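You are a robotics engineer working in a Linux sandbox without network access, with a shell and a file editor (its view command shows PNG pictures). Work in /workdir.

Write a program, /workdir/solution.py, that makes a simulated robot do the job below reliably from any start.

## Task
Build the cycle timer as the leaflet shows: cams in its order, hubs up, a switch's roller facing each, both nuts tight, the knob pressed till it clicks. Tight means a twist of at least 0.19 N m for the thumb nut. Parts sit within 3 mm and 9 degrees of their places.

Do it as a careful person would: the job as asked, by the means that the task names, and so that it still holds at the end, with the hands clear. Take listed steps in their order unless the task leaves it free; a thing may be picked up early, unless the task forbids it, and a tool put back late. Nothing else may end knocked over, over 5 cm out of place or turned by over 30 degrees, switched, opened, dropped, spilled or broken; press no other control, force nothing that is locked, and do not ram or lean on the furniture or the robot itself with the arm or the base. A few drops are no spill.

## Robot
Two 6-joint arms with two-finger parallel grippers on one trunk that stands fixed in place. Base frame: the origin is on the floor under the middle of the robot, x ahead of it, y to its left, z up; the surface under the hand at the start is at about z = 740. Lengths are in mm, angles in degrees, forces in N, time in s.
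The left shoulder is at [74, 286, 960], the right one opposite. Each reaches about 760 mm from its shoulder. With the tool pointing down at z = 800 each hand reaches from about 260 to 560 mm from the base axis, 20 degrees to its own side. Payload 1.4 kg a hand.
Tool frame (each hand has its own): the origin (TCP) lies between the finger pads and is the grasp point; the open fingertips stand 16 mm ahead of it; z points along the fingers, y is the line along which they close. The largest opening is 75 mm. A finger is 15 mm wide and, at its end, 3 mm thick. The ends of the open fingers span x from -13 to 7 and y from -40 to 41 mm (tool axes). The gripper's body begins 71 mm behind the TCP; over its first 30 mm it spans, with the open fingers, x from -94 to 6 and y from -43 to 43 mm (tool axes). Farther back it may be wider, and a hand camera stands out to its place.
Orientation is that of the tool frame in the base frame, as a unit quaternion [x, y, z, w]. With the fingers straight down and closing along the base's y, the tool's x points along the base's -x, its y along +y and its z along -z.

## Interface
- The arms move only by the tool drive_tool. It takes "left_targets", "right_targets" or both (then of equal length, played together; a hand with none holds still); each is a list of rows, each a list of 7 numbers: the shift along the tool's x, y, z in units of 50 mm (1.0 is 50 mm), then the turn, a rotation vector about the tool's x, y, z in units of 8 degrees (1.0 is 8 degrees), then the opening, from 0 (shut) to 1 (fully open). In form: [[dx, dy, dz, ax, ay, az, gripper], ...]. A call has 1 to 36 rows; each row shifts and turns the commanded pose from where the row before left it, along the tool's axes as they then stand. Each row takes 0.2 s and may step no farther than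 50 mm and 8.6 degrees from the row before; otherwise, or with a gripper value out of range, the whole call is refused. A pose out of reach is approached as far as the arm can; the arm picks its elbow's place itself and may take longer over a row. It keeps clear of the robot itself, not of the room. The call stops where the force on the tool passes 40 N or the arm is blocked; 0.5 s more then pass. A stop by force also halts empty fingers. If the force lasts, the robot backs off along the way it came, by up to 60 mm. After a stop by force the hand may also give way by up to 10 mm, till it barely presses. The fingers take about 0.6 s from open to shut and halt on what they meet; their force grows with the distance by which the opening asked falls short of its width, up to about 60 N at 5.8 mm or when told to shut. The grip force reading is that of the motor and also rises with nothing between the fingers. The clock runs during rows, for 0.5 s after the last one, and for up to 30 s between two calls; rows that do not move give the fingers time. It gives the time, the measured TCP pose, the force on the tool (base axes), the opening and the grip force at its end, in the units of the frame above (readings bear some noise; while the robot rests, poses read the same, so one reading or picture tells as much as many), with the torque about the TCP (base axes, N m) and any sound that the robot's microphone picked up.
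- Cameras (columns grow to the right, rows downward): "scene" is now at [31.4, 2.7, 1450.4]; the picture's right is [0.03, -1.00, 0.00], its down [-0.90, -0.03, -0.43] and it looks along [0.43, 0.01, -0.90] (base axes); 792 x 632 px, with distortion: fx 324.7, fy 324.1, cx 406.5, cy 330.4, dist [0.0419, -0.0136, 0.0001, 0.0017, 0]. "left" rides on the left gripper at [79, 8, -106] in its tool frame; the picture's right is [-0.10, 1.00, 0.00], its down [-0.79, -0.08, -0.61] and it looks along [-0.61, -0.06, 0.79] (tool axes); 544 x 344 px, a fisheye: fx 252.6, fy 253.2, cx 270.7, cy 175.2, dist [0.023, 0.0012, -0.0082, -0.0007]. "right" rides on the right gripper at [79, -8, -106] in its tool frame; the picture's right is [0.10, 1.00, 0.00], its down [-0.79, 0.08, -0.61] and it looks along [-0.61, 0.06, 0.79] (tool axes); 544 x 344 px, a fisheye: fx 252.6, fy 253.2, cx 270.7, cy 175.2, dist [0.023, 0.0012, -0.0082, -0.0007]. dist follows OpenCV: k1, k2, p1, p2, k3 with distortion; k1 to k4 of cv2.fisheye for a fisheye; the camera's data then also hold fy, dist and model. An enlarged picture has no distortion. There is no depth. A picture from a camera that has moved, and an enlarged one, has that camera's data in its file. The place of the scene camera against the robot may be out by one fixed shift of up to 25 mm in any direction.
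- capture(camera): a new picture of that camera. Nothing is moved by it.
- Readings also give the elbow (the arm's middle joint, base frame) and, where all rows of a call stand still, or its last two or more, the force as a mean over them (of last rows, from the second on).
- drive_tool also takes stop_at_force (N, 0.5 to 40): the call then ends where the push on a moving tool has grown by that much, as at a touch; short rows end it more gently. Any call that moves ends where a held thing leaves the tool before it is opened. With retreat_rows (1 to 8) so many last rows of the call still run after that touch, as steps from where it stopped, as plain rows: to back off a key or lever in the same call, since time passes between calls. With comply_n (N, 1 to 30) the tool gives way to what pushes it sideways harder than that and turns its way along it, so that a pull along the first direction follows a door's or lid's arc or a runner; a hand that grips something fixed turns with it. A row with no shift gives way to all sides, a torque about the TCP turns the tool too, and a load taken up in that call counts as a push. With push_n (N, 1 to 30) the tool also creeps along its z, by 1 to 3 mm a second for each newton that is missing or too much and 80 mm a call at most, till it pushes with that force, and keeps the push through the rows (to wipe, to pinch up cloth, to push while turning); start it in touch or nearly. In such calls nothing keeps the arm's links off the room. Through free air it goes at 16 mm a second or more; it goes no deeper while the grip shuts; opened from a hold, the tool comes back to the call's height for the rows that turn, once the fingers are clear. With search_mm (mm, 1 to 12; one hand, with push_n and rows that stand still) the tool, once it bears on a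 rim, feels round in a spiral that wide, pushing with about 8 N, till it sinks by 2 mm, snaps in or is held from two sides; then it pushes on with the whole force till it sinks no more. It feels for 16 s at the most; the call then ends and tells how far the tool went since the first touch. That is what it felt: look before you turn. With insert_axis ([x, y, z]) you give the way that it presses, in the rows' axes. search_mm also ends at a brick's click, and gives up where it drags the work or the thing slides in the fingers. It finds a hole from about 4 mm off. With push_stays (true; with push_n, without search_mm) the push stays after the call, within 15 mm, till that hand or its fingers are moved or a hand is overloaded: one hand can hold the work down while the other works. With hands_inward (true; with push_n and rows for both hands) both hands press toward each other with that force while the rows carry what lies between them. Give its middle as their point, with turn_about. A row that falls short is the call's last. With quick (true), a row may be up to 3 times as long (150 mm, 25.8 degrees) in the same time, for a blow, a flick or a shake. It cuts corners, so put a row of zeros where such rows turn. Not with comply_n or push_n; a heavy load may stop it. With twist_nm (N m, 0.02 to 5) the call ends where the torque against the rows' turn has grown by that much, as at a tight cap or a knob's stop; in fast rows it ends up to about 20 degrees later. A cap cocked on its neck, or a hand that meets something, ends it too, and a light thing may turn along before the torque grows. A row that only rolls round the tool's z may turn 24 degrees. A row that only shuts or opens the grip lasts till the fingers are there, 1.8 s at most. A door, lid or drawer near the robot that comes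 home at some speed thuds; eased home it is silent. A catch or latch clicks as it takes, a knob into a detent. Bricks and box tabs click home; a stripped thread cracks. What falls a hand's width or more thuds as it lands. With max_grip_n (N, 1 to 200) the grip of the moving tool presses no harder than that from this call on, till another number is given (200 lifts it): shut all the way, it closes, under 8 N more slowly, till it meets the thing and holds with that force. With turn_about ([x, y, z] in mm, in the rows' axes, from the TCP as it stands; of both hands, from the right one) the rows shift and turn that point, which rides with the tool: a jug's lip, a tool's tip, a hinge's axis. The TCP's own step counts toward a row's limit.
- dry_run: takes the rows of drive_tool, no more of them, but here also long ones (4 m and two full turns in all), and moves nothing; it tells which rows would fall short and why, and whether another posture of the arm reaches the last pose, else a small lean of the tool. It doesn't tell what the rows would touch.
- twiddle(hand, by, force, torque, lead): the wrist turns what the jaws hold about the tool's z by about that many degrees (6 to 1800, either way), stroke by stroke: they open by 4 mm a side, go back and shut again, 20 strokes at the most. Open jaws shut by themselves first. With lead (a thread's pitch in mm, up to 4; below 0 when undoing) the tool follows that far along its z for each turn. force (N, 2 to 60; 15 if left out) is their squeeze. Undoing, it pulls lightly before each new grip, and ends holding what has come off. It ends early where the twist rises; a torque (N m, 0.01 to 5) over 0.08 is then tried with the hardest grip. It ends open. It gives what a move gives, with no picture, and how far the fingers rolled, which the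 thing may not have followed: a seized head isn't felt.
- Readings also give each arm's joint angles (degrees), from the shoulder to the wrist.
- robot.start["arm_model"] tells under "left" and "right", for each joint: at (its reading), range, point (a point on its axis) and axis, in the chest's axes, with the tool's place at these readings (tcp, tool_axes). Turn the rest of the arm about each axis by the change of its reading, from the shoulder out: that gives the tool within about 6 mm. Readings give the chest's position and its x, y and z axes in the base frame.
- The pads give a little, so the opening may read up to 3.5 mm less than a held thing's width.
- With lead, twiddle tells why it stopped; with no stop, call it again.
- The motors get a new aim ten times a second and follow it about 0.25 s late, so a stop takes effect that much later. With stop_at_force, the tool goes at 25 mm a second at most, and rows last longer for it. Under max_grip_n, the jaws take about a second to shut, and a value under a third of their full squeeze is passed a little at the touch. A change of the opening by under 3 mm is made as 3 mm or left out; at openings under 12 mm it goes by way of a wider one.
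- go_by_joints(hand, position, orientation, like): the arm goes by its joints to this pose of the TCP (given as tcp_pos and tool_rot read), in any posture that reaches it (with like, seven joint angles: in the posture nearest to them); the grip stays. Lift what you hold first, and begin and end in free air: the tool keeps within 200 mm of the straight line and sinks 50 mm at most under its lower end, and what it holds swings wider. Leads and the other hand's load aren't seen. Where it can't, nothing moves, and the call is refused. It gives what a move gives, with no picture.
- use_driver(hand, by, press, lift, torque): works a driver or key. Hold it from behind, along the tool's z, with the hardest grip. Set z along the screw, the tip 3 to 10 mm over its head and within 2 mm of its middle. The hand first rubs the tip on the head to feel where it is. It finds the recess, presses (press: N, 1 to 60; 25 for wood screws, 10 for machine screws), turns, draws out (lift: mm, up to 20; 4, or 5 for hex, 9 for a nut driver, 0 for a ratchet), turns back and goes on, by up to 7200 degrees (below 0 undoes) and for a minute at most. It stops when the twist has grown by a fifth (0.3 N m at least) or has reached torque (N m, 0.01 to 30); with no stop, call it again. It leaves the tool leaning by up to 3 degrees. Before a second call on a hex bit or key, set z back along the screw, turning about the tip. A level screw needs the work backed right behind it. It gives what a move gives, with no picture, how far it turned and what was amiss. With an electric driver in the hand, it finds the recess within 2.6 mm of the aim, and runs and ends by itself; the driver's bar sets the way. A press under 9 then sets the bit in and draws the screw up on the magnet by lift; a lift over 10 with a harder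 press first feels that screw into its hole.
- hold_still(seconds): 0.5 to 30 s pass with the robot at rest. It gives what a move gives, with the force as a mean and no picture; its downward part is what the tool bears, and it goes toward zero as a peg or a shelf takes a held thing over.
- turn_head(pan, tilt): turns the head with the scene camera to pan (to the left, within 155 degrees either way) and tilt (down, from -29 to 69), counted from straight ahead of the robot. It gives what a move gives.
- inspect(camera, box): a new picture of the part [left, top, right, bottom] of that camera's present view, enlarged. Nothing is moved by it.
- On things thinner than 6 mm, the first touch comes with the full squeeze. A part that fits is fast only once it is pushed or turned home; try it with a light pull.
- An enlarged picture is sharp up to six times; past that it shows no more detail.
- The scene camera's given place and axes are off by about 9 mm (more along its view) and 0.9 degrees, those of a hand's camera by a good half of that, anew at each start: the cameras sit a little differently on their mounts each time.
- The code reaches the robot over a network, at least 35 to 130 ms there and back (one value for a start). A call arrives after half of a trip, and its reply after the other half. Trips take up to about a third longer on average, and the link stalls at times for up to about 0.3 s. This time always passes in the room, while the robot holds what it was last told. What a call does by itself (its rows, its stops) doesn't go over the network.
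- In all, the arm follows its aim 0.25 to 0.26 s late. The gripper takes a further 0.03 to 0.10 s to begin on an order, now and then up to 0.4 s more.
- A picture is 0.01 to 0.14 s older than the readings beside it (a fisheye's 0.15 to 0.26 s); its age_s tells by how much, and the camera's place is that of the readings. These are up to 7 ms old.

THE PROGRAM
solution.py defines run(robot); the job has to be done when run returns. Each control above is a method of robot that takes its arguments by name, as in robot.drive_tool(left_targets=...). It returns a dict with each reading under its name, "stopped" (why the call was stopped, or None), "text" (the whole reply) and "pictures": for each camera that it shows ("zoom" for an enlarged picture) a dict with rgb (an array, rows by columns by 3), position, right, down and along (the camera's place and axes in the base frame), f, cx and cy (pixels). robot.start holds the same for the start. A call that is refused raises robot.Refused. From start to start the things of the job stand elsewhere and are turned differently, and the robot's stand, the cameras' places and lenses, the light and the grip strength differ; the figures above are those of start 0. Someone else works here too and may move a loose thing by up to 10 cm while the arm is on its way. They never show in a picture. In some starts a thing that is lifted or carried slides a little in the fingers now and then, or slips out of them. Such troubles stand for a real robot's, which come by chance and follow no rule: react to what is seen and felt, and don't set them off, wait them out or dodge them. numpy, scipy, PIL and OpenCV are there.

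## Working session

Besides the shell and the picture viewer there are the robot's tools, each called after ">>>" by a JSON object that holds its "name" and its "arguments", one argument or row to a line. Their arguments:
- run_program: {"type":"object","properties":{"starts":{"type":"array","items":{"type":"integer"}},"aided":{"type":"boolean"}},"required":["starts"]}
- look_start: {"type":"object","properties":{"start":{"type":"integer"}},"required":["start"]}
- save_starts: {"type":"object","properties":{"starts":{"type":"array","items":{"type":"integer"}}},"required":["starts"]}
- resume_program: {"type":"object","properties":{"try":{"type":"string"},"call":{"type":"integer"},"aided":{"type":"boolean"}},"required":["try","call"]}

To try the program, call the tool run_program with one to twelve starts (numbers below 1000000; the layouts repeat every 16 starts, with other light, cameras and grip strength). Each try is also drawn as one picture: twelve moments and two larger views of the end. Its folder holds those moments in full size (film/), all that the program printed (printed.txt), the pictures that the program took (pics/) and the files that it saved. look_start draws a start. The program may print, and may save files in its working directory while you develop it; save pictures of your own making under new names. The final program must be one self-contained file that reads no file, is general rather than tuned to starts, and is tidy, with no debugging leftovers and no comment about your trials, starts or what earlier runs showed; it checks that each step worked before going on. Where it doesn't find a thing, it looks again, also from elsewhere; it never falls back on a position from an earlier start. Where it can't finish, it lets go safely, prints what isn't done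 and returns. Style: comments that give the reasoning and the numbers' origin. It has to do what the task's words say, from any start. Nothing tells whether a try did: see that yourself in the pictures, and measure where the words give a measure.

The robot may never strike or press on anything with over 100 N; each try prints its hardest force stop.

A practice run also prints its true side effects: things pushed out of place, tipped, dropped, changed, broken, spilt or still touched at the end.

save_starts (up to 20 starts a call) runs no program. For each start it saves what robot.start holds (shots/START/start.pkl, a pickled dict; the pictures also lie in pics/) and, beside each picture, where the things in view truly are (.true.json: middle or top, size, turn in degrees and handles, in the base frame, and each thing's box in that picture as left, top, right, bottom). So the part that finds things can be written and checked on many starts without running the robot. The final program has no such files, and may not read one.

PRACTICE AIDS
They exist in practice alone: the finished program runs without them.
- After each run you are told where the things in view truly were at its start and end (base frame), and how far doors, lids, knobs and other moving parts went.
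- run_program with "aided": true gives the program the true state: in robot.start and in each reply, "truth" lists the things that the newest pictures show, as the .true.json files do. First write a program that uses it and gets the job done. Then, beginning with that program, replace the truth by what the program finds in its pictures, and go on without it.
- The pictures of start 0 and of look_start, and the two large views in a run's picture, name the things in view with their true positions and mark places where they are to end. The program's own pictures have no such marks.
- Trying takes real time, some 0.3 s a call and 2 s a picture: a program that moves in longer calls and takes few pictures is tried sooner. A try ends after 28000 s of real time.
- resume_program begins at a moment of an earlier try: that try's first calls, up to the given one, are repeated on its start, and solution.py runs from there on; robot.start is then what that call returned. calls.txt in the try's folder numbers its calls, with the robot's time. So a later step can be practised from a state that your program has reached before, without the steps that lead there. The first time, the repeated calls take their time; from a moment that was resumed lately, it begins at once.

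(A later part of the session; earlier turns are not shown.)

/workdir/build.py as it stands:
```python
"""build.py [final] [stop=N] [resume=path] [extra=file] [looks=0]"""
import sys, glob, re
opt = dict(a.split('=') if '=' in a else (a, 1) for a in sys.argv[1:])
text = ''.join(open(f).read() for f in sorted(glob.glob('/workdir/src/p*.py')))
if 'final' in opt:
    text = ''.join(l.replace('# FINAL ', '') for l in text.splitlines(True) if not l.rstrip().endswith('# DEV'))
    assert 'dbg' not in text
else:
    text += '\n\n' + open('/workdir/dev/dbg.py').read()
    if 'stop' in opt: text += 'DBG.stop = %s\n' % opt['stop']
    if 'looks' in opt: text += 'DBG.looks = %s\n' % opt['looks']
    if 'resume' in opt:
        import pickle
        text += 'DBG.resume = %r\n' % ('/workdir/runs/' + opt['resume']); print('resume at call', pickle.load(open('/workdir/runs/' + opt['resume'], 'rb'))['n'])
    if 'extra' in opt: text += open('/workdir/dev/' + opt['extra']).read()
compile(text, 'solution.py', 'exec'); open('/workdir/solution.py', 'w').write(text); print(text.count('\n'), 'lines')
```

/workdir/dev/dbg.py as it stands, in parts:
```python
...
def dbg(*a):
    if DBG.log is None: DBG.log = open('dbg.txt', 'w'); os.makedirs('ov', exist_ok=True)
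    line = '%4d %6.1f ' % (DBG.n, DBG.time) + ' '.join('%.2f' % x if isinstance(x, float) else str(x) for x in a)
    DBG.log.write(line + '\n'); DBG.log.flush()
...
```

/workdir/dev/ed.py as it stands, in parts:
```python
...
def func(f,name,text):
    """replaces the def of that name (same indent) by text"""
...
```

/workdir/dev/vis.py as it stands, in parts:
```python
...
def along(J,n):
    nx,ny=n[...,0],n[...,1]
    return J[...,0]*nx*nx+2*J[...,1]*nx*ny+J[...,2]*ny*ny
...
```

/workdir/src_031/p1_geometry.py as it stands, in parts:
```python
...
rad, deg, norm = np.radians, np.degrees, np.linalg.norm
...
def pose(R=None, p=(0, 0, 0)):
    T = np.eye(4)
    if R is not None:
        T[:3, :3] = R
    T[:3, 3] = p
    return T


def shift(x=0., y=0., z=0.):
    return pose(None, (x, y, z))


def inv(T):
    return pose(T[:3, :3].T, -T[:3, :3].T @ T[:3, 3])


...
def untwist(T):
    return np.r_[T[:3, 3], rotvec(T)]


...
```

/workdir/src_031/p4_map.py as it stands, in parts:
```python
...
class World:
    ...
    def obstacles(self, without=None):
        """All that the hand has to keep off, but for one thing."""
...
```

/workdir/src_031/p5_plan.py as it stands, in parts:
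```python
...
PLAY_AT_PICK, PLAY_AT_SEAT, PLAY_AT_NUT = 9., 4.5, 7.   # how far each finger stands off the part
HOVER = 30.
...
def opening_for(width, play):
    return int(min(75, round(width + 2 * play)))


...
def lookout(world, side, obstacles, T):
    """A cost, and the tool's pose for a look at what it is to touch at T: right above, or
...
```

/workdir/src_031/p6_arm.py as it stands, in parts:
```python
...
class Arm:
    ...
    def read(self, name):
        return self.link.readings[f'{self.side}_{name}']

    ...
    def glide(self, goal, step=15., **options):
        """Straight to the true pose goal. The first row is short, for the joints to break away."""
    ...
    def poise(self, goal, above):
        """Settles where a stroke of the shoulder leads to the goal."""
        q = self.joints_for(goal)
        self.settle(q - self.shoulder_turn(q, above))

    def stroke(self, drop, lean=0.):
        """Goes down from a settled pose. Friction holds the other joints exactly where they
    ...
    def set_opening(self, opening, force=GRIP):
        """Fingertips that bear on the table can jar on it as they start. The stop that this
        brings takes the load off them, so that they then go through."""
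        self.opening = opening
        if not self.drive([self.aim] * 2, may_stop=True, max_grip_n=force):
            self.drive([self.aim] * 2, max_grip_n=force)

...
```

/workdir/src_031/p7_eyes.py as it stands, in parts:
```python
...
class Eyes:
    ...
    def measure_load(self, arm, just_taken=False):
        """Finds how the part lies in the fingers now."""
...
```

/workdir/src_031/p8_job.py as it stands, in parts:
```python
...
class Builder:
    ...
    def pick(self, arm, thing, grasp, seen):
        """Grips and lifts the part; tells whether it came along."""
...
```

```bash
cd /workdir/dev && python3 - <<'E'
from ed import *
func(8,'pick','''    def pick(self, arm, thing, grasp, seen):
        """Grips and lifts the part; tells whether it came along."""
        goal = seen @ grasp.T

        def height():
            return (arm.tool - goal)[2, 3]
        arm.glide(shift(z=10) @ goal)
        arm.poise(goal, 6.)
        # A light touch finds the table's height. Beside a raised part there may be nothing to
        # touch, so the shoulder is urged on only as far as its friction calls for.
        arm.stroke(height() if thing.rest else 6.5, 0. if thing.rest else 1.)
        for lean in (.4, .8, 1.2):
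            if thing.rest and height() > 2:
                arm.stroke(min(height(), 6.), lean)
        held = inv(arm.tool) @ seen
        dbg('pick off', untwist(inv(goal) @ arm.tool), 'height', height())  # DEV
        if height() < 7.5:      # else a finger has come down on something
            arm.set_opening(0.)
        dbg('grip', arm.read('width'), grasp.width, arm.read('grasp_force'), 'height', height())  # DEV
        if not -5 < arm.read('width') - grasp.width < 3:
            arm.set_opening(opening_for(grasp.width, PLAY_AT_PICK))
            arm.glide(shift(z=HOVER) @ goal)
            thing.failed_grasps.append(goal)
            return False
        held[1, 3] = inv(grasp.T)[1, 3]     # the fingers have centred it
        arm.load, arm.held = thing, held
        thing.mapped, thing.target, thing.stance = False, None, pose()
        arm.glide(shift(z=HOVER) @ goal)
        _, look = lookout(self.world, arm.side, self.world.obstacles(), goal)
        if norm((look - goal)[:2, 3]) > 1:
            arm.glide(look)
        self.eyes.measure_load(arm, just_taken=True)
        return True
''')
E
cd .. && diff src/p8_job.py src_031/p8_job.py; sed -n 1,195p src/p7_eyes.py
```

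```text
167,169d166
< 
<         def height():
<             return (arm.tool - goal)[2, 3]
172,177c169
<         # A light touch finds the table's height. Beside a raised part there may be nothing to
<         # touch, so the shoulder is urged on only as far as its friction calls for.
<         arm.stroke(height() if thing.rest else 6.5, 0. if thing.rest else 1.)
<         for lean in (.4, .8, 1.2):
<             if thing.rest and height() > 2:
<                 arm.stroke(min(height(), 6.), lean)
---
>         arm.stroke(6.5, 0. if thing.rest else 1.)       # a light touch finds the table's height
179,180c171,172
<         dbg('pick off', untwist(inv(goal) @ arm.tool), 'height', height())  # DEV
<         if height() < 7.5:      # else a finger has come down on something
---
>         dbg('pick off', untwist(inv(goal) @ arm.tool))  # DEV
>         if (arm.tool - goal)[2, 3] < 7.5:       # else a finger has come down on something
182c174
<         dbg('grip', arm.read('width'), grasp.width, arm.read('grasp_force'), 'height', height())  # DEV
---
>         dbg('grip', arm.read('width'), grasp.width, arm.read('grasp_force'))  # DEV
192,194d183
<         _, look = lookout(self.world, arm.side, self.world.obstacles(), goal)
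<         if norm((look - goal)[:2, 3]) > 1:
<             arm.glide(look)
# ---------------------------------------------------------------------------- finding things

def corners_of(thing, grow=0.):
    """Points that span the thing in a picture, in its own axes."""
    kind = thing.kind
    rim = kind.outline * (1 + grow / norm(kind.outline, axis=1)[:, None])
    top = rim * (.85, .1) if kind.name == 'frame' else rim
    return np.vstack([level(rim, 0), level(top, kind.height)])


class Eyes:
    """Keeps the map true with the head's and the hands' cameras."""
    # Patches of the table for the head camera; together they span what the arms can reach.
    PATCHES, PATCH_HALF = [(x, y) for x in (310, 630) for y in (-285, 85, 455)], 210.

    def __init__(self, link, world, arms):
        self.link, self.world, self.arms = link, world, arms

    def ready(self, side):
        """The arm, with the other one out of its way and its readings' errors known."""
        arm = self.arms[side]
        for other in self.arms.values():
            if other is not arm:
                other.park()
        if not arm.calibrated:
            self.calibrate(arm)
        return arm

    # The head camera.

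    def head_picture(self, points=None):
        """The whole view, or an enlarged one of the points."""
        if points is None:
            self.wide = View(self.link.call('capture', camera='scene')['pictures']['scene'], 'scene')
            return self.wide
        uv = self.wide.pixels(apply(inv(self.world.camera(self.wide)), points))
        size = self.wide.rgb.shape[1::-1]
        box = np.r_[np.clip(uv.min(0), 0, size), np.clip(uv.max(0), 0, size)].astype(int).tolist()
        return View(self.link.call('inspect', camera='scene', box=box)['pictures']['zoom'], 'scene')

    def sight_platform(self):
        """The robot's own platform shows how the head camera sits."""
        view = self.head_picture()
        fit = spot_platform(view, self.world.camera(view))
        if fit.score > .4:
            self.world.learn(view, self.world.platform, fit)

    def glances(self):
        """Yields with the head as it is, and then with it turned three other ways."""
        yield
        for pan, tilt in ((12, 52), (-12, 52), (0, 64)):
            self.link.call('turn_head', pan=pan, tilt=tilt)
            yield

    def read_leaflet(self):
        """Maps the leaflet and gives the cams' names from the bottom up."""
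        world, shape = self.world, leaflet_shape()
        for _ in self.glances():
            wide = self.head_picture()
            fit = spot_leaflet(wide, world.camera(wide), world.table)
            if fit.score < .55:
                continue
            board = world.camera(wide) @ fit.T
            view = self.head_picture(apply(board, level(rect(-240, 240, -10, 330), 0)))
            fit = fit_shape(shape, inv(world.camera(view)) @ board, view, (), (5, 5, 8, 1, 1, 1), 4.)
            dbg_fit('leaflet', view, shape, fit)  # DEV
            order = read_cam_order(view, fit.T)
            if order:
                world.put(world.leaflet, world.camera(view) @ fit.T)
                world.learn(view, world.leaflet, fit)
                return order
        raise Trouble('the leaflet could not be read')

    def missing(self):
        loads = [arm.load for arm in self.arms.values()]
        return [thing for thing in self.world.things
                if not thing.mapped and thing.seat is None and thing not in loads]

    def is_ruled_out(self, kind, T):
        """Whether a part at T would hang in the air, or lie where the map already has one."""
        world = self.world
        for thing in world.things:
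            if thing.mapped or thing.seat is not None:
                x, y, z = apply(inv(world.place(thing)) @ T, (0, 0, kind.height / 2))
                over = (abs(thing.kind.outline).max(0) + 4 > (abs(x), abs(y))).all()
                if thing is world.frame:
                    if over != (T[2, 3] > world.table + 22) and not (kind.rest and not over):
                        return True
                elif over and (-np.inf if thing.mapped else -4) < z < thing.kind.height + 4:
                    return True
        return False

    def spot(self, view, centre, half, screens=()):
        """What a view of a patch shows of the missing kinds, as (merit, view, kind, fit)."""
        world, camera = self.world, self.world.camera(view)
        leaflet, sought = inv(camera) @ world.place(world.leaflet), []
        for thing in self.missing():
            if thing.has_fallen:
                rests = {0., thing.kind.rest}
                if abs(world.place(world.frame)[:2, 3] - centre).max() < half + 40:
                    rests |= {BASE_HEIGHT, BASE_HEIGHT + (POSTS_TOP + 3) * (world.frame.kind is CLOSED_FRAME)}
                sought += product(thing.kind.upright.lies, rests, [True])
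            else:
                sought.append((thing.kind, thing.rest, False))
        found = spot_parts(view, inv(camera) @ shift(*centre, world.table), half, dict.fromkeys(sought), screens,
                           lambda kind, T: behind_leaflet(T[:3, 3], leaflet) or self.is_ruled_out(kind, camera @ T))
        return [(merit, view, kind, fit) for merit, kind, fit in found]

    def enter(self, found):
        """Maps the missing things at their best sightings. Once a search has been in vain, a
        poorer sighting is worth the closer look that comes before each grasp."""
        world = self.world
        for merit, view, kind, fit in sorted(found, key=lambda sighting: -sighting[0]):
            T = world.camera(view) @ fit.T
            thing = next((thing for thing in self.missing() if thing.may_be(kind, T)), None)
            if thing and merit > .42 - .06 * min(thing.vain_searches, 2) and not self.is_ruled_out(kind, T):
                dbg_fit('spot ' + kind.name, view, kind.shape, fit, (), merit, T[:3, 3], yaw_of(T), 'lie %.0f' % tilt_of(kind.lie))  # DEV
                world.put(thing, T)
                if thing.has_fallen:
                    world.lay(thing, kind, view, fit)
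                elif not world.learn(view, thing, fit):
                    thing.mapped = False
                    continue
                thing.turn_is_sure, thing.last_seen = not (kind.disc or thing.has_fallen), None
                world.found_at.append(world.place(thing)[:2, 3])
                if kind.rest and thing is not world.frame and not world.trestle:
                    foot = world.place(thing) @ shift(z=-kind.rest)
                    world.trestle = [box(foot @ shift(x), (4, 24), kind.rest) for x in (-42, 42)]
                    world.trestle.append(box(foot, (42, 4), 6))

    def survey(self):
        """Looks for the missing things with the head camera."""
        for arm in self.arms.values():
            arm.park()
        self.head_picture()
        found = []
        for x, y in self.PATCHES:
            view = self.head_picture(level(rect(x - 190, x + 200, y - 215, y + 215), self.world.table))
            found += self.spot(view, (x, y), self.PATCH_HALF)
        # A sighting at the rim of its picture is a poor one; the frame gets a picture of its own.
        frames = [sighting for sighting in found if sighting[2].name == 'frame']
        if frames:
            _, view, _, fit = max(frames, key=lambda sighting: sighting[0])
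            self.find_frame(self.world.camera(view) @ fit.T, 15.)
        self.enter(found)
        dbg('survey: missing', [thing.name for thing in self.missing()])  # DEV

    def find_frame(self, T, radius):
        """Maps the frame, which stands within radius of T, with the head camera."""
        world, frame = self.world, self.world.frame
        view = self.head_picture(apply(T, corners_of(frame, 35 + radius)))
        fit = recognise(frame.kind, inv(world.camera(view)) @ T, view, radius, 180.)
        dbg_fit('find frame', view, frame.kind.shape, fit)  # DEV
        if fit.score > frame.kind.least_score:
            world.put(frame, world.camera(view) @ fit.T)
            frame.turn_is_sure = world.learn(view, frame, fit)
            world.found_at += list(apply(world.place(frame), level(frame.kind.outline, 0))[:, :2])

    # The hands' cameras.

    def viewpoint(self, side, point, distance, roll=0., without=None):
        """Joints for a look at the point from about that far, with the last joint near roll."""
        world, options = self.world, []
        for yaw, pitch, lean, slant, farther in product(range(-180, 180, 15), (-20, 0, 15, 30), (-20, 0, 20),
                                                        (12, 25), (0, 60, 130)):
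            R = pointing_down(yaw, pitch, lean)
            ray = R @ ry(-slant)[:, 2]
            eye = point - (distance + farther) * ray
            options.append((.1 * deg(np.arccos(-ray[2])) + .04 * farther + .05 * np.hypot(pitch, lean),
                            eye, pose(R, eye - R @ world.mounts[side][:3, 3])))
        costs, eyes, tools = map(np.array, zip(*options))
        qs = world.joints(side, tools)
        costs = costs + reach_cost(world, side, tools, 0) + .06 * np.nan_to_num(abs(qs[:, 5] - roll))
        obstacles, screens = world.obstacles(), world.obstacles(without=without)
        for k in np.argsort(costs)[:np.isfinite(costs).sum()]:
            sight = np.linspace(eyes[k], point, 20)[:-2]
            if (tools[k][2, 3] > world.table + 80 and obstacles.clearance(tools[k], hand_points(75)) >= 30
                    and (without is world.frame or screens.distances(sight).min() > 4)):
                return qs[k]
        return None

    def overlook(self, thing, roll=0., distance=230.):
        """Brings the nearer hand that can to where it sees a thing on the frame."""
        point = self.world.place(thing)[:3, 3]
        for side in sorted(SIDE, key=lambda side: norm((point - arm_base(side))[:2])):
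            if self.viewpoint(side, point, distance, roll, self.world.frame) is not None:
                arm = self.ready(side)
                arm.opening = 75.
                arm.travel(self.viewpoint(side, point, distance, roll, self.world.frame))
                return arm
        raise Trouble(f'no hand can look at the {thing.name}')

    def screens(self, view, thing=None):
        """What may hide the thing: the fingers, their load and the things about it."""
        world, arm = self.world, self.arms[view.camera]
```

```bash
cd /workdir && python3 build.py looks=0
```

```text
2816 lines
```

>>> {"name": "run_program", "arguments": {
  "starts": [116,132,148,112,128,113,99,106,114,130,126,123]
}}

```text
start 116: the program ran to its end; ended at 1530 s after 938 calls; force stops 0; side effects: none; picture: runs/032_start116/film.png
truly, at the start (base frame, mm): timer frame middle [540.0, 174.0, 799.0], turned -93.0 degrees; ratchet wheel middle [439.0, 210.0, 744.0], turned 21.0 degrees; switch spacer middle [335.0, 11.0, 744.0], turned -47.0 degrees; blue cam middle [562.0, 310.0, 745.0], turned -77.0 degrees; micro switch middle [408.0, -73.0, 745.0], turned -114.0 degrees; green cam middle [649.0, 306.0, 745.0], turned -20.0 degrees; micro switch middle [378.0, 90.0, 745.0], turned 27.0 degrees; yellow cam middle [658.0, 377.0, 745.0], turned -83.0 degrees; micro switch middle [538.0, -214.0, 745.0], turned -46.0 degrees; red cam middle [478.0, 349.0, 745.0], turned -40.0 degrees; micro switch middle [337.0, -70.0, 745.0], turned 35.0 degrees; white cam middle [642.0, 135.0, 745.0], turned 96.0 degrees; micro switch middle [478.0, -116.0, 745.0], turned 133.0 degrees; top plate middle [629.0, -40.0, 753.0], turned -89.0 degrees; cycle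 dial middle [370.0, 515.0, 744.0], turned -106.0 degrees; thumb nut middle [445.0, 117.0, 748.0], turned -180.0 degrees
truly, at the end (base frame, mm): timer frame middle [540.0, 174.0, 799.0], turned -94.0 degrees; ratchet wheel middle [542.0, 194.0, 774.0], turned -93.0 degrees; switch spacer middle [539.0, 147.0, 774.0], turned -93.0 degrees; blue cam middle [541.0, 194.0, 783.0], turned -93.0 degrees; micro switch middle [539.0, 150.0, 805.0], turned -93.0 degrees; green cam middle [541.0, 194.0, 794.0], turned -93.0 degrees; micro switch middle [538.0, 150.0, 783.0], turned -93.0 degrees; yellow cam middle [541.0, 194.0, 805.0], turned -93.0 degrees; micro switch middle [538.0, 150.0, 827.0], turned -94.0 degrees; red cam middle [541.0, 194.0, 816.0], turned -93.0 degrees; micro switch middle [538.0, 150.0, 794.0], turned -93.0 degrees; white cam middle [539.0, 194.0, 827.0], turned -93.0 degrees; micro switch middle [539.0, 150.0, 816.0], turned -93.0 degrees; top plate middle [540.0, 175.0, 835.0], turned -94.0 degrees; cycle dial middle [541.0, 194.0, 841.0], turned -93.0 degrees; thumb nut middle [544.0, 242.0, 845.0], turned -3.0 degrees
At the ratchet wheel: the left arm was stopped: stopped in row 4 (left hand): the held thing left the tool; the commanded pose is now the measured one
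The cycle timer is built.
steps left 0 sim 1530 real 5809 cpu 140

start 132: the program ran to its end; ended at 1579 s after 971 calls; force stops 0; side effects: none; picture: runs/032_start132/film.png
truly, at the start (base frame, mm): timer frame middle [540.0, 174.0, 799.0], turned -93.0 degrees; ratchet wheel middle [439.0, 210.0, 744.0], turned 21.0 degrees; switch spacer middle [335.0, 11.0, 744.0], turned -47.0 degrees; blue cam middle [562.0, 310.0, 745.0], turned -77.0 degrees; micro switch middle [408.0, -73.0, 745.0], turned -114.0 degrees; green cam middle [649.0, 306.0, 745.0], turned -20.0 degrees; micro switch middle [378.0, 90.0, 745.0], turned 27.0 degrees; yellow cam middle [658.0, 377.0, 745.0], turned -83.0 degrees; micro switch middle [538.0, -214.0, 745.0], turned -46.0 degrees; red cam middle [478.0, 349.0, 745.0], turned -40.0 degrees; micro switch middle [337.0, -70.0, 745.0], turned 35.0 degrees; white cam middle [642.0, 135.0, 745.0], turned 96.0 degrees; micro switch middle [478.0, -116.0, 745.0], turned 133.0 degrees; top plate middle [629.0, -40.0, 753.0], turned -89.0 degrees; cycle dial middle [370.0, 515.0, 744.0], turned -106.0 degrees; thumb nut middle [445.0, 117.0, 748.0], turned -180.0 degrees
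truly, at the end (base frame, mm): timer frame middle [540.0, 174.0, 799.0], turned -93.0 degrees; ratchet wheel middle [542.0, 194.0, 774.0], turned -93.0 degrees; switch spacer middle [539.0, 147.0, 774.0], turned -93.0 degrees; blue cam middle [542.0, 194.0, 783.0], turned -94.0 degrees; micro switch middle [539.0, 149.0, 805.0], turned -94.0 degrees; green cam middle [542.0, 194.0, 794.0], turned -94.0 degrees; micro switch middle [539.0, 150.0, 783.0], turned -94.0 degrees; yellow cam middle [542.0, 194.0, 805.0], turned -94.0 degrees; micro switch middle [539.0, 150.0, 827.0], turned -94.0 degrees; red cam middle [542.0, 194.0, 816.0], turned -94.0 degrees; micro switch middle [539.0, 150.0, 794.0], turned -93.0 degrees; white cam middle [540.0, 194.0, 827.0], turned -93.0 degrees; micro switch middle [539.0, 149.0, 816.0], turned -93.0 degrees; top plate middle [541.0, 175.0, 835.0], turned -93.0 degrees; cycle dial middle [541.0, 194.0, 841.0], turned -93.0 degrees; thumb nut middle [544.0, 242.0, 845.0], turned -4.0 degrees
The cycle timer is built.
steps left 0 sim 1579 real 5668 cpu 148

start 148: the program ran to its end; ended at 1689 s after 1035 calls; force stops 0; side effects: none; picture: runs/032_start148/film.png
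truly, at the start (base frame, mm): timer frame middle [540.0, 174.0, 799.0], turned -93.0 degrees; ratchet wheel middle [439.0, 210.0, 744.0], turned 21.0 degrees; switch spacer middle [335.0, 11.0, 744.0], turned -47.0 degrees; blue cam middle [562.0, 310.0, 745.0], turned -77.0 degrees; micro switch middle [408.0, -73.0, 745.0], turned -114.0 degrees; green cam middle [649.0, 306.0, 745.0], turned -20.0 degrees; micro switch middle [378.0, 90.0, 745.0], turned 27.0 degrees; yellow cam middle [658.0, 377.0, 745.0], turned -83.0 degrees; micro switch middle [538.0, -214.0, 745.0], turned -46.0 degrees; red cam middle [478.0, 349.0, 745.0], turned -40.0 degrees; micro switch middle [337.0, -70.0, 745.0], turned 35.0 degrees; white cam middle [642.0, 135.0, 745.0], turned 96.0 degrees; micro switch middle [478.0, -116.0, 745.0], turned 133.0 degrees; top plate middle [629.0, -40.0, 753.0], turned -89.0 degrees; cycle dial middle [370.0, 515.0, 744.0], turned -106.0 degrees; thumb nut middle [445.0, 117.0, 748.0], turned -180.0 degrees
truly, at the end (base frame, mm): timer frame middle [541.0, 174.0, 799.0], turned -94.0 degrees; ratchet wheel middle [543.0, 194.0, 774.0], turned -94.0 degrees; switch spacer middle [539.0, 148.0, 774.0], turned -94.0 degrees; blue cam middle [542.0, 194.0, 783.0], turned -94.0 degrees; micro switch middle [539.0, 150.0, 794.0], turned -94.0 degrees; green cam middle [542.0, 194.0, 794.0], turned -94.0 degrees; micro switch middle [539.0, 150.0, 805.0], turned -95.0 degrees; yellow cam middle [542.0, 194.0, 805.0], turned -92.0 degrees; micro switch middle [540.0, 150.0, 827.0], turned -94.0 degrees; red cam middle [543.0, 194.0, 816.0], turned -92.0 degrees; micro switch middle [540.0, 150.0, 783.0], turned -94.0 degrees; white cam middle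 [541.0, 194.0, 827.0], turned -93.0 degrees; micro switch middle [540.0, 150.0, 816.0], turned -94.0 degrees; top plate middle [542.0, 175.0, 835.0], turned -94.0 degrees; cycle dial middle [543.0, 194.0, 841.0], turned -94.0 degrees; thumb nut middle [545.0, 242.0, 845.0], turned -3.0 degrees
At the switch: the switch stuck on its way down
At the top plate: the left arm was stopped: stopped in row 10 (left hand): the held thing left the tool; the commanded pose is now the measured one
At the top plate: the top plate is not on its seat
The cycle timer is built.
steps left 0 sim 1689 real 6125 cpu 157

start 112: the program ran to its end; ended at 1518 s after 894 calls; force stops 0; side effects: none; picture: runs/032_start112/film.png
truly, at the start (base frame, mm): timer frame middle [448.0, 14.0, 799.0], turned 131.0 degrees; ratchet wheel middle [318.0, 16.0, 744.0], turned -158.0 degrees; switch spacer middle [571.0, -214.0, 744.0], turned 139.0 degrees; blue cam middle [278.0, 90.0, 745.0], turned -17.0 degrees; micro switch middle [483.0, -384.0, 745.0], turned 2.0 degrees; green cam middle [467.0, 185.0, 745.0], turned 134.0 degrees; micro switch middle [648.0, -400.0, 745.0], turned -89.0 degrees; yellow cam middle [196.0, 8.0, 745.0], turned -48.0 degrees; micro switch middle [483.0, -217.0, 745.0], turned -71.0 degrees; red cam middle [363.0, 112.0, 745.0], turned 26.0 degrees; micro switch middle [451.0, -298.0, 745.0], turned 66.0 degrees; white cam middle [366.0, 253.0, 745.0], turned 134.0 degrees; micro switch middle [614.0, -288.0, 745.0], turned 174.0 degrees; top plate middle [635.0, -162.0, 753.0], turned -63.0 degrees; cycle dial middle [195.0, 238.0, 744.0], turned -60.0 degrees; thumb nut middle [579.0, -22.0, 748.0], turned 22.0 degrees
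truly, at the end (base frame, mm): timer frame middle [448.0, 15.0, 799.0], turned 129.0 degrees; ratchet wheel middle [461.0, -1.0, 774.0], turned 129.0 degrees; switch spacer middle [432.0, 36.0, 774.0], turned -50.0 degrees; blue cam middle [461.0, -1.0, 783.0], turned 129.0 degrees; micro switch middle [433.0, 33.0, 783.0], turned 129.0 degrees; green cam middle [461.0, -1.0, 794.0], turned 129.0 degrees; micro switch middle [432.0, 34.0, 827.0], turned 129.0 degrees; yellow cam middle [461.0, -1.0, 805.0], turned 130.0 degrees; micro switch middle [433.0, 33.0, 805.0], turned 129.0 degrees; red cam middle [461.0, -1.0, 816.0], turned 129.0 degrees; micro switch middle [433.0, 33.0, 794.0], turned 129.0 degrees; white cam middle [462.0, 0.0, 827.0], turned 129.0 degrees; micro switch middle [433.0, 34.0, 816.0], turned 129.0 degrees; top plate middle [448.0, 15.0, 835.0], turned 130.0 degrees; cycle dial middle [461.0, -1.0, 841.0], turned 130.0 degrees; thumb nut middle [491.0, -38.0, 845.0], turned -45.0 degrees
The cycle timer is built.
steps left 0 sim 1518 real 5607 cpu 140

start 128: the program ran to its end; ended at 1601 s after 963 calls; force stops 0; side effects: none; picture: runs/032_start128/film.png
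truly, at the start (base frame, mm): timer frame middle [448.0, 14.0, 799.0], turned 131.0 degrees; ratchet wheel middle [318.0, 16.0, 744.0], turned -158.0 degrees; switch spacer middle [571.0, -214.0, 744.0], turned 139.0 degrees; blue cam middle [278.0, 90.0, 745.0], turned -17.0 degrees; micro switch middle [483.0, -384.0, 745.0], turned 2.0 degrees; green cam middle [467.0, 185.0, 745.0], turned 134.0 degrees; micro switch middle [648.0, -400.0, 745.0], turned -89.0 degrees; yellow cam middle [196.0, 8.0, 745.0], turned -48.0 degrees; micro switch middle [483.0, -217.0, 745.0], turned -71.0 degrees; red cam middle [363.0, 112.0, 745.0], turned 26.0 degrees; micro switch middle [451.0, -298.0, 745.0], turned 66.0 degrees; white cam middle [366.0, 253.0, 745.0], turned 134.0 degrees; micro switch middle [614.0, -288.0, 745.0], turned 174.0 degrees; top plate middle [635.0, -162.0, 753.0], turned -63.0 degrees; cycle dial middle [195.0, 238.0, 744.0], turned -60.0 degrees; thumb nut middle [579.0, -22.0, 748.0], turned 22.0 degrees
truly, at the end (base frame, mm): timer frame middle [448.0, 14.0, 799.0], turned 131.0 degrees; ratchet wheel middle [461.0, -1.0, 774.0], turned 131.0 degrees; switch spacer middle [430.0, 34.0, 774.0], turned -50.0 degrees; blue cam middle [461.0, -1.0, 783.0], turned 131.0 degrees; micro switch middle [432.0, 32.0, 794.0], turned 130.0 degrees; green cam middle [461.0, -1.0, 794.0], turned 131.0 degrees; micro switch middle [432.0, 33.0, 827.0], turned 131.0 degrees; yellow cam middle [461.0, -1.0, 805.0], turned 131.0 degrees; micro switch middle [432.0, 32.0, 783.0], turned 130.0 degrees; red cam middle [461.0, -1.0, 816.0], turned 130.0 degrees; micro switch middle [432.0, 32.0, 805.0], turned 131.0 degrees; white cam middle [462.0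, 0.0, 827.0], turned 130.0 degrees; micro switch middle [431.0, 33.0, 816.0], turned 130.0 degrees; top plate middle [448.0, 14.0, 835.0], turned 131.0 degrees; cycle dial middle [461.0, -1.0, 841.0], turned 131.0 degrees; thumb nut middle [492.0, -37.0, 845.0], turned -48.0 degrees
The cycle timer is built.
steps left 0 sim 1601 real 5602 cpu 145

start 113: the program ran to its end; ended at 922 s after 570 calls; force stops 0; side effects: timer frame is still touched; picture: runs/032_start113/film.png
truly, at the start (base frame, mm): timer frame middle [456.0, 196.0, 799.0], turned -179.0 degrees; ratchet wheel middle [299.0, 306.0, 744.0], turned -43.0 degrees; switch spacer middle [302.0, 186.0, 744.0], turned -39.0 degrees; blue cam middle [530.0, 443.0, 745.0], turned -15.0 degrees; micro switch middle [465.0, -183.0, 745.0], turned -3.0 degrees; green cam middle [507.0, 31.0, 745.0], turned -60.0 degrees; micro switch middle [315.0, -242.0, 745.0], turned -28.0 degrees; yellow cam middle [429.0, 405.0, 745.0], turned -96.0 degrees; micro switch middle [322.0, -143.0, 745.0], turned 10.0 degrees; red cam middle [384.0, 308.0, 745.0], turned 65.0 degrees; micro switch middle [381.0, -77.0, 745.0], turned 134.0 degrees; white cam middle [539.0, 322.0, 745.0], turned 51.0 degrees; micro switch middle [401.0, 25.0, 745.0], turned -44.0 degrees; top plate middle [588.0, -55.0, 753.0], turned -82.0 degrees; cycle dial middle [363.0, 473.0, 744.0], turned -91.0 degrees; thumb nut middle [606.0, 77.0, 748.0], turned -70.0 degrees
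truly, at the end (base frame, mm): timer frame middle [51.0, 520.0, 1018.0], turned -11.0 degrees; ratchet wheel middle [33.0, 525.0, 992.0], turned -12.0 degrees; switch spacer middle [80.0, 516.0, 994.0], turned 169.0 degrees; blue cam middle [530.0, 443.0, 745.0], turned -15.0 degrees; micro switch middle [465.0, -183.0, 745.0], turned -3.0 degrees; green cam middle [507.0, 31.0, 745.0], turned -60.0 degrees; micro switch middle [315.0, -242.0, 745.0], turned -28.0 degrees; yellow cam middle [429.0, 405.0, 745.0], turned -96.0 degrees; micro switch middle [322.0, -143.0, 745.0], turned 10.0 degrees; red cam middle [384.0, 308.0, 745.0], turned 65.0 degrees; micro switch middle [373.0, -83.0, 745.0], turned 148.0 degrees; white cam middle [540.0, 325.0, 745.0], turned 52.0 degrees; micro switch middle [401.0, 25.0, 745.0], turned -44.0 degrees; top plate middle [588.0, -55.0, 753.0], turned -82.0 degrees; cycle dial middle [363.0, 473.0, 744.0], turned -91.0 degrees; thumb nut middle [606.0, 77.0, 748.0], turned -70.0 degrees
At the ratchet wheel: the ratchet wheel is not on its seat
At the ratchet wheel: the right hand's camera did not find its bearings
At the ratchet wheel: the right hand's camera did not find its bearings
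At the ratchet wheel: the right hand's camera did not find its bearings
At the ratchet wheel: the right hand's camera did not find its bearings
At the ratchet wheel: the right hand's camera did not find its bearings
At the ratchet wheel: the right hand's camera did not find its bearings
At the ratchet wheel: the right hand's camera did not find its bearings
Stopped, because the right hand's camera did not find its bearings. Not done: ratchet wheel, switch, blue cam, switch, green cam, switch, yellow cam, switch, red cam, switch, white cam, top plate, thumb nut, thumb nut, dial, knob.
steps left 16 sim 922 real 2877 cpu 242

start 99: the program ran to its end; ended at 1608 s after 947 calls; force stops 0; side effects: none; picture: runs/032_start99/film.png
truly, at the start (base frame, mm): timer frame middle [429.0, 178.0, 799.0], turned -68.0 degrees; ratchet wheel middle [277.0, 286.0, 744.0], turned -37.0 degrees; switch spacer middle [278.0, 184.0, 744.0], turned -61.0 degrees; blue cam middle [550.0, 257.0, 745.0], turned -129.0 degrees; micro switch middle [563.0, -141.0, 745.0], turned 6.0 degrees; green cam middle [548.0, 400.0, 745.0], turned 6.0 degrees; micro switch middle [503.0, -60.0, 745.0], turned -82.0 degrees; yellow cam middle [317.0, 370.0, 745.0], turned -89.0 degrees; micro switch middle [537.0, 177.0, 745.0], turned 54.0 degrees; red cam middle [404.0, 323.0, 745.0], turned 35.0 degrees; micro switch middle [312.0, -141.0, 745.0], turned 178.0 degrees; white cam middle [523.0, 479.0, 745.0], turned 77.0 degrees; micro switch middle [433.0, -117.0, 745.0], turned -43.0 degrees; top plate middle [587.0, 32.0, 753.0], turned -108.0 degrees; cycle dial middle [344.0, 559.0, 744.0], turned -99.0 degrees; thumb nut middle [330.0, -45.0, 748.0],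 turned -175.0 degrees
truly, at the end (base frame, mm): timer frame middle [429.0, 178.0, 799.0], turned -68.0 degrees; ratchet wheel middle [421.0, 197.0, 774.0], turned -68.0 degrees; switch spacer middle [439.0, 154.0, 774.0], turned -68.0 degrees; blue cam middle [421.0, 197.0, 783.0], turned -68.0 degrees; micro switch middle [438.0, 156.0, 827.0], turned -68.0 degrees; green cam middle [421.0, 197.0, 794.0], turned -68.0 degrees; micro switch middle [437.0, 156.0, 816.0], turned -68.0 degrees; yellow cam middle [421.0, 197.0, 805.0], turned -68.0 degrees; micro switch middle [438.0, 156.0, 794.0], turned -68.0 degrees; red cam middle [421.0, 197.0, 816.0], turned -68.0 degrees; micro switch middle [438.0, 156.0, 783.0], turned -68.0 degrees; white cam middle [419.0, 196.0, 827.0], turned -68.0 degrees; micro switch middle [438.0, 156.0, 805.0], turned -69.0 degrees; top plate middle [429.0, 178.0, 835.0], turned -68.0 degrees; cycle dial middle [421.0, 197.0, 841.0], turned -68.0 degrees; thumb nut middle [454.0, 115.0, 845.0], turned -168.0 degrees
At the top plate: the top plate stuck on its way down
At the top plate: the left arm was stopped: stopped in row 8 (left hand): the held thing left the tool; the commanded pose is now the measured one
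At the thumb nut: the left arm was stopped: stopped in row 10 (left hand): the held thing left the tool; the commanded pose is now the measured one
At the thumb nut: the thumb nut is not on its seat
The cycle timer is built.
steps left 0 sim 1608 real 5582 cpu 163

start 106: the program ran to its end; ended at 1502 s after 894 calls; force stops 0; side effects: none; picture: runs/032_start106/film.png
truly, at the start (base frame, mm): timer frame middle [485.0, 150.0, 799.0], turned -88.0 degrees; ratchet wheel middle [518.0, 416.0, 744.0], turned -119.0 degrees; switch spacer middle [495.0, -168.0, 744.0], turned -93.0 degrees; blue cam middle [418.0, 369.0, 745.0], turned -72.0 degrees; micro switch middle [574.0, 98.0, 745.0], turned 163.0 degrees; green cam middle [432.0, 271.0, 745.0], turned 94.0 degrees; micro switch middle [301.0, -53.0, 745.0], turned 172.0 degrees; yellow cam middle [252.0, 324.0, 745.0], turned -43.0 degrees; micro switch middle [399.0, -85.0, 745.0], turned 117.0 degrees; red cam middle [381.0, 102.0, 745.0], turned 70.0 degrees; micro switch middle [293.0, 103.0, 745.0], turned 161.0 degrees; white cam middle [390.0, 193.0, 745.0], turned -121.0 degrees; micro switch middle [348.0, -225.0, 745.0], turned -70.0 degrees; top plate middle [570.0, -53.0, 753.0], turned -60.0 degrees; cycle dial middle [309.0, 507.0, 744.0], turned -140.0 degrees; thumb nut middle [269.0, 21.0, 748.0], turned -162.0 degrees
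truly, at the end (base frame, mm): timer frame middle [485.0, 150.0, 799.0], turned -88.0 degrees; ratchet wheel middle [484.0, 170.0, 774.0], turned -88.0 degrees; switch spacer middle [485.0, 123.0, 774.0], turned 93.0 degrees; blue cam middle [484.0, 170.0, 783.0], turned -88.0 degrees; micro switch middle [486.0, 126.0, 827.0], turned -88.0 degrees; green cam middle [484.0, 170.0, 794.0], turned -88.0 degrees; micro switch middle [485.0, 126.0, 783.0], turned -88.0 degrees; yellow cam middle [484.0, 170.0, 805.0], turned -88.0 degrees; micro switch middle [485.0, 125.0, 805.0], turned -88.0 degrees; red cam middle [484.0, 170.0, 816.0], turned -88.0 degrees; micro switch middle [485.0, 126.0, 794.0], turned -87.0 degrees; white cam middle [482.0, 170.0, 827.0], turned -88.0 degrees; micro switch middle [486.0, 126.0, 816.0], turned -88.0 degrees; top plate middle [484.0, 150.0, 835.0], turned -88.0 degrees; cycle dial middle [484.0, 170.0, 841.0], turned -88.0 degrees; thumb nut middle [482.0, 218.0, 845.0], turned 152.0 degrees
At the knob: the knob was lost from sight
The cycle timer is built.
steps left 0 sim 1502 real 5509 cpu 137

start 114: the program ran to its end; ended at 1726 s after 1010 calls; force stops 0; side effects: none; picture: runs/032_start114/film.png
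truly, at the start (base frame, mm): timer frame middle [514.0, 145.0, 799.0], turned 96.0 degrees; ratchet wheel middle [332.0, 66.0, 744.0], turned 143.0 degrees; switch spacer middle [387.0, 216.0, 744.0], turned -54.0 degrees; blue cam middle [641.0, 323.0, 745.0], turned -126.0 degrees; micro switch middle [465.0, -18.0, 745.0], turned 66.0 degrees; green cam middle [619.0, 75.0, 745.0], turned 31.0 degrees; micro switch middle [285.0, -12.0, 745.0], turned -116.0 degrees; yellow cam middle [611.0, 447.0, 745.0], turned -142.0 degrees; micro switch middle [362.0, -151.0, 745.0], turned -82.0 degrees; red cam middle [685.0, 155.0, 745.0], turned -71.0 degrees; micro switch middle [390.0, -282.0, 745.0], turned -17.0 degrees; white cam middle [585.0, 281.0, 745.0], turned -118.0 degrees; micro switch middle [492.0, -232.0, 745.0], turned 100.0 degrees; top plate middle [561.0, -101.0, 753.0], turned -117.0 degrees; cycle dial middle [762.0, 210.0, 744.0], turned 24.0 degrees; thumb nut middle [408.0, 25.0, 748.0], turned 77.0 degrees
truly, at the end (base frame, mm): timer frame middle [514.0, 145.0, 799.0], turned 95.0 degrees; ratchet wheel middle [516.0, 125.0, 774.0], turned 96.0 degrees; switch spacer middle [511.0, 172.0, 774.0], turned 95.0 degrees; blue cam middle [515.0, 125.0, 783.0], turned 96.0 degrees; micro switch middle [512.0, 169.0, 794.0], turned 95.0 degrees; green cam middle [515.0, 125.0, 794.0], turned 96.0 degrees; micro switch middle [511.0, 169.0, 783.0], turned 96.0 degrees; yellow cam middle [515.0, 125.0, 805.0], turned 96.0 degrees; micro switch middle [512.0, 169.0, 827.0], turned 95.0 degrees; red cam middle [516.0, 125.0, 816.0], turned 96.0 degrees; micro switch middle [512.0, 169.0, 805.0], turned 95.0 degrees; white cam middle [518.0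, 125.0, 827.0], turned 95.0 degrees; micro switch middle [512.0, 169.0, 816.0], turned 96.0 degrees; top plate middle [513.0, 145.0, 835.0], turned 96.0 degrees; cycle dial middle [516.0, 125.0, 841.0], turned 96.0 degrees; thumb nut middle [520.0, 77.0, 845.0], turned 5.0 degrees
At the red cam: the red cam is not seen in the fingers
The cycle timer is built.
steps left 0 sim 1726 real 5760 cpu 149

start 130: the program ran to its end; ended at 1717 s after 1045 calls; force stops 0; side effects: none; picture: runs/032_start130/film.png
truly, at the start (base frame, mm): timer frame middle [514.0, 145.0, 799.0], turned 96.0 degrees; ratchet wheel middle [332.0, 66.0, 744.0], turned 143.0 degrees; switch spacer middle [387.0, 216.0, 744.0], turned -54.0 degrees; blue cam middle [641.0, 323.0, 745.0], turned -126.0 degrees; micro switch middle [465.0, -18.0, 745.0], turned 66.0 degrees; green cam middle [619.0, 75.0, 745.0], turned 31.0 degrees; micro switch middle [285.0, -12.0, 745.0], turned -116.0 degrees; yellow cam middle [611.0, 447.0, 745.0], turned -142.0 degrees; micro switch middle [362.0, -151.0, 745.0], turned -82.0 degrees; red cam middle [685.0, 155.0, 745.0], turned -71.0 degrees; micro switch middle [390.0, -282.0, 745.0], turned -17.0 degrees; white cam middle [585.0, 281.0, 745.0], turned -118.0 degrees; micro switch middle [492.0, -232.0, 745.0], turned 100.0 degrees; top plate middle [561.0, -101.0, 753.0], turned -117.0 degrees; cycle dial middle [762.0, 210.0, 744.0], turned 24.0 degrees; thumb nut middle [408.0, 25.0, 748.0], turned 77.0 degrees
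truly, at the end (base frame, mm): timer frame middle [514.0, 145.0, 799.0], turned 95.0 degrees; ratchet wheel middle [515.0, 125.0, 774.0], turned 95.0 degrees; switch spacer middle [511.0, 172.0, 774.0], turned 95.0 degrees; blue cam middle [515.0, 125.0, 783.0], turned 95.0 degrees; micro switch middle [511.0, 169.0, 794.0], turned 95.0 degrees; green cam middle [515.0, 125.0, 794.0], turned 95.0 degrees; micro switch middle [511.0, 169.0, 783.0], turned 95.0 degrees; yellow cam middle [515.0, 125.0, 805.0], turned 95.0 degrees; micro switch middle [512.0, 169.0, 827.0], turned 95.0 degrees; red cam middle [516.0, 125.0, 816.0], turned 94.0 degrees; micro switch middle [511.0, 169.0, 805.0], turned 95.0 degrees; white cam middle [517.0, 125.0, 827.0], turned 94.0 degrees; micro switch middle [512.0, 169.0, 816.0], turned 95.0 degrees; top plate middle [513.0, 145.0, 835.0], turned 95.0 degrees; cycle dial middle [515.0, 125.0, 841.0], turned 95.0 degrees; thumb nut middle [520.0, 77.0, 845.0], turned -129.0 degrees
At the top plate: the right arm was stopped: stopped in row 4 (right hand): the held thing left the tool; the commanded pose is now the measured one
The cycle timer is built.
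steps left 0 sim 1717 real 6181 cpu 162

start 126: the program ran to its end; ended at 1510 s after 897 calls; force stops 0; side effects: none; picture: runs/032_start126/film.png
truly, at the start (base frame, mm): timer frame middle [393.0, 104.0, 799.0], turned 21.0 degrees; ratchet wheel middle [270.0, 55.0, 744.0], turned -52.0 degrees; switch spacer middle [369.0, -186.0, 744.0], turned 105.0 degrees; blue cam middle [220.0, 144.0, 745.0], turned -29.0 degrees; micro switch middle [573.0, -223.0, 745.0], turned -179.0 degrees; green cam middle [369.0, 229.0, 745.0], turned -125.0 degrees; micro switch middle [400.0, -324.0, 745.0], turned -68.0 degrees; yellow cam middle [182.0, 202.0, 745.0], turned -59.0 degrees; micro switch middle [643.0, -107.0, 745.0], turned 94.0 degrees; red cam middle [301.0, 197.0, 745.0], turned 22.0 degrees; micro switch middle [323.0, -126.0, 745.0], turned -77.0 degrees; white cam middle [322.0, 316.0, 745.0], turned -67.0 degrees; micro switch middle [341.0, -39.0, 745.0], turned 119.0 degrees; top plate middle [482.0, -72.0, 753.0], turned -53.0 degrees; cycle dial middle [248.0, 355.0, 744.0], turned -72.0 degrees; thumb nut middle [516.0, -10.0, 748.0], turned -37.0 degrees
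truly, at the end (base frame, mm): timer frame middle [393.0, 104.0, 799.0], turned 21.0 degrees; ratchet wheel middle [374.0, 97.0, 774.0], turned 21.0 degrees; switch spacer middle [418.0, 114.0, 774.0], turned 21.0 degrees; blue cam middle [374.0, 97.0, 783.0], turned 21.0 degrees; micro switch middle [415.0, 112.0, 816.0], turned 21.0 degrees; green cam middle [374.0, 97.0, 794.0], turned 21.0 degrees; micro switch middle [416.0, 112.0, 805.0], turned 21.0 degrees; yellow cam middle [374.0, 97.0, 805.0], turned 21.0 degrees; micro switch middle [415.0, 113.0, 827.0], turned 20.0 degrees; red cam middle [374.0, 97.0, 816.0], turned 20.0 degrees; micro switch middle [415.0, 113.0, 783.0], turned 21.0 degrees; white cam middle [375.0, 95.0, 827.0], turned 20.0 degrees; micro switch middle [415.0, 112.0, 794.0], turned 21.0 degrees; top plate middle [392.0, 103.0, 835.0], turned 20.0 degrees; cycle dial middle [375.0, 97.0, 841.0], turned 20.0 degrees; thumb nut middle [330.0, 80.0, 845.0], turned -32.0 degrees
At the thumb nut: the thumb nut was lost from sight
The cycle timer is built.
steps left 0 sim 1510 real 5098 cpu 136

start 123: the program ran to its end; ended at 1367 s after 833 calls; force stops 0; side effects: none; picture: runs/032_start123/film.png
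truly, at the start (base frame, mm): timer frame middle [376.0, 258.0, 799.0], turned -48.0 degrees; ratchet wheel middle [195.0, 192.0, 744.0], turned -50.0 degrees; switch spacer middle [544.0, 79.0, 744.0], turned -134.0 degrees; blue cam middle [306.0, 403.0, 745.0], turned -173.0 degrees; micro switch middle [405.0, 401.0, 745.0], turned 177.0 degrees; green cam middle [222.0, 385.0, 745.0], turned -102.0 degrees; micro switch middle [374.0, 68.0, 745.0], turned -78.0 degrees; yellow cam middle [280.0, 204.0, 745.0], turned -1.0 degrees; micro switch middle [239.0, 122.0, 745.0], turned 57.0 degrees; red cam middle [495.0, 342.0, 745.0], turned 158.0 degrees; micro switch middle [571.0, -99.0, 745.0], turned 33.0 degrees; white cam middle [210.0, 581.0, 745.0], turned -115.0 degrees; micro switch middle [637.0, 8.0, 745.0], turned 94.0 degrees; top plate middle [613.0, 196.0, 753.0], turned -52.0 degrees; cycle dial middle [169.0, 451.0, 744.0], turned -63.0 degrees; thumb nut middle [336.0, 148.0, 748.0], turned -87.0 degrees
truly, at the end (base frame, mm): timer frame middle [376.0, 257.0, 799.0], turned -48.0 degrees; ratchet wheel middle [362.0, 272.0, 774.0], turned -48.0 degrees; switch spacer middle [393.0, 238.0, 774.0], turned -48.0 degrees; blue cam middle [362.0, 272.0, 783.0], turned -48.0 degrees; micro switch middle [391.0, 239.0, 805.0], turned -48.0 degrees; green cam middle [362.0, 272.0, 794.0], turned -48.0 degrees; micro switch middle [391.0, 240.0, 783.0], turned -48.0 degrees; yellow cam middle [362.0, 272.0, 805.0], turned -48.0 degrees; micro switch middle [391.0, 240.0, 794.0], turned -48.0 degrees; red cam middle [362.0, 272.0, 816.0], turned -48.0 degrees; micro switch middle [391.0, 240.0, 816.0], turned -48.0 degrees; white cam middle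 [361.0, 271.0, 827.0], turned -49.0 degrees; micro switch middle [391.0, 239.0, 827.0], turned -48.0 degrees; top plate middle [375.0, 258.0, 835.0], turned -48.0 degrees; cycle dial middle [362.0, 272.0, 841.0], turned -49.0 degrees; thumb nut middle [330.0, 308.0, 845.0], turned -120.0 degrees
The cycle timer is built.
steps left 0 sim 1367 real 5290 cpu 134
```

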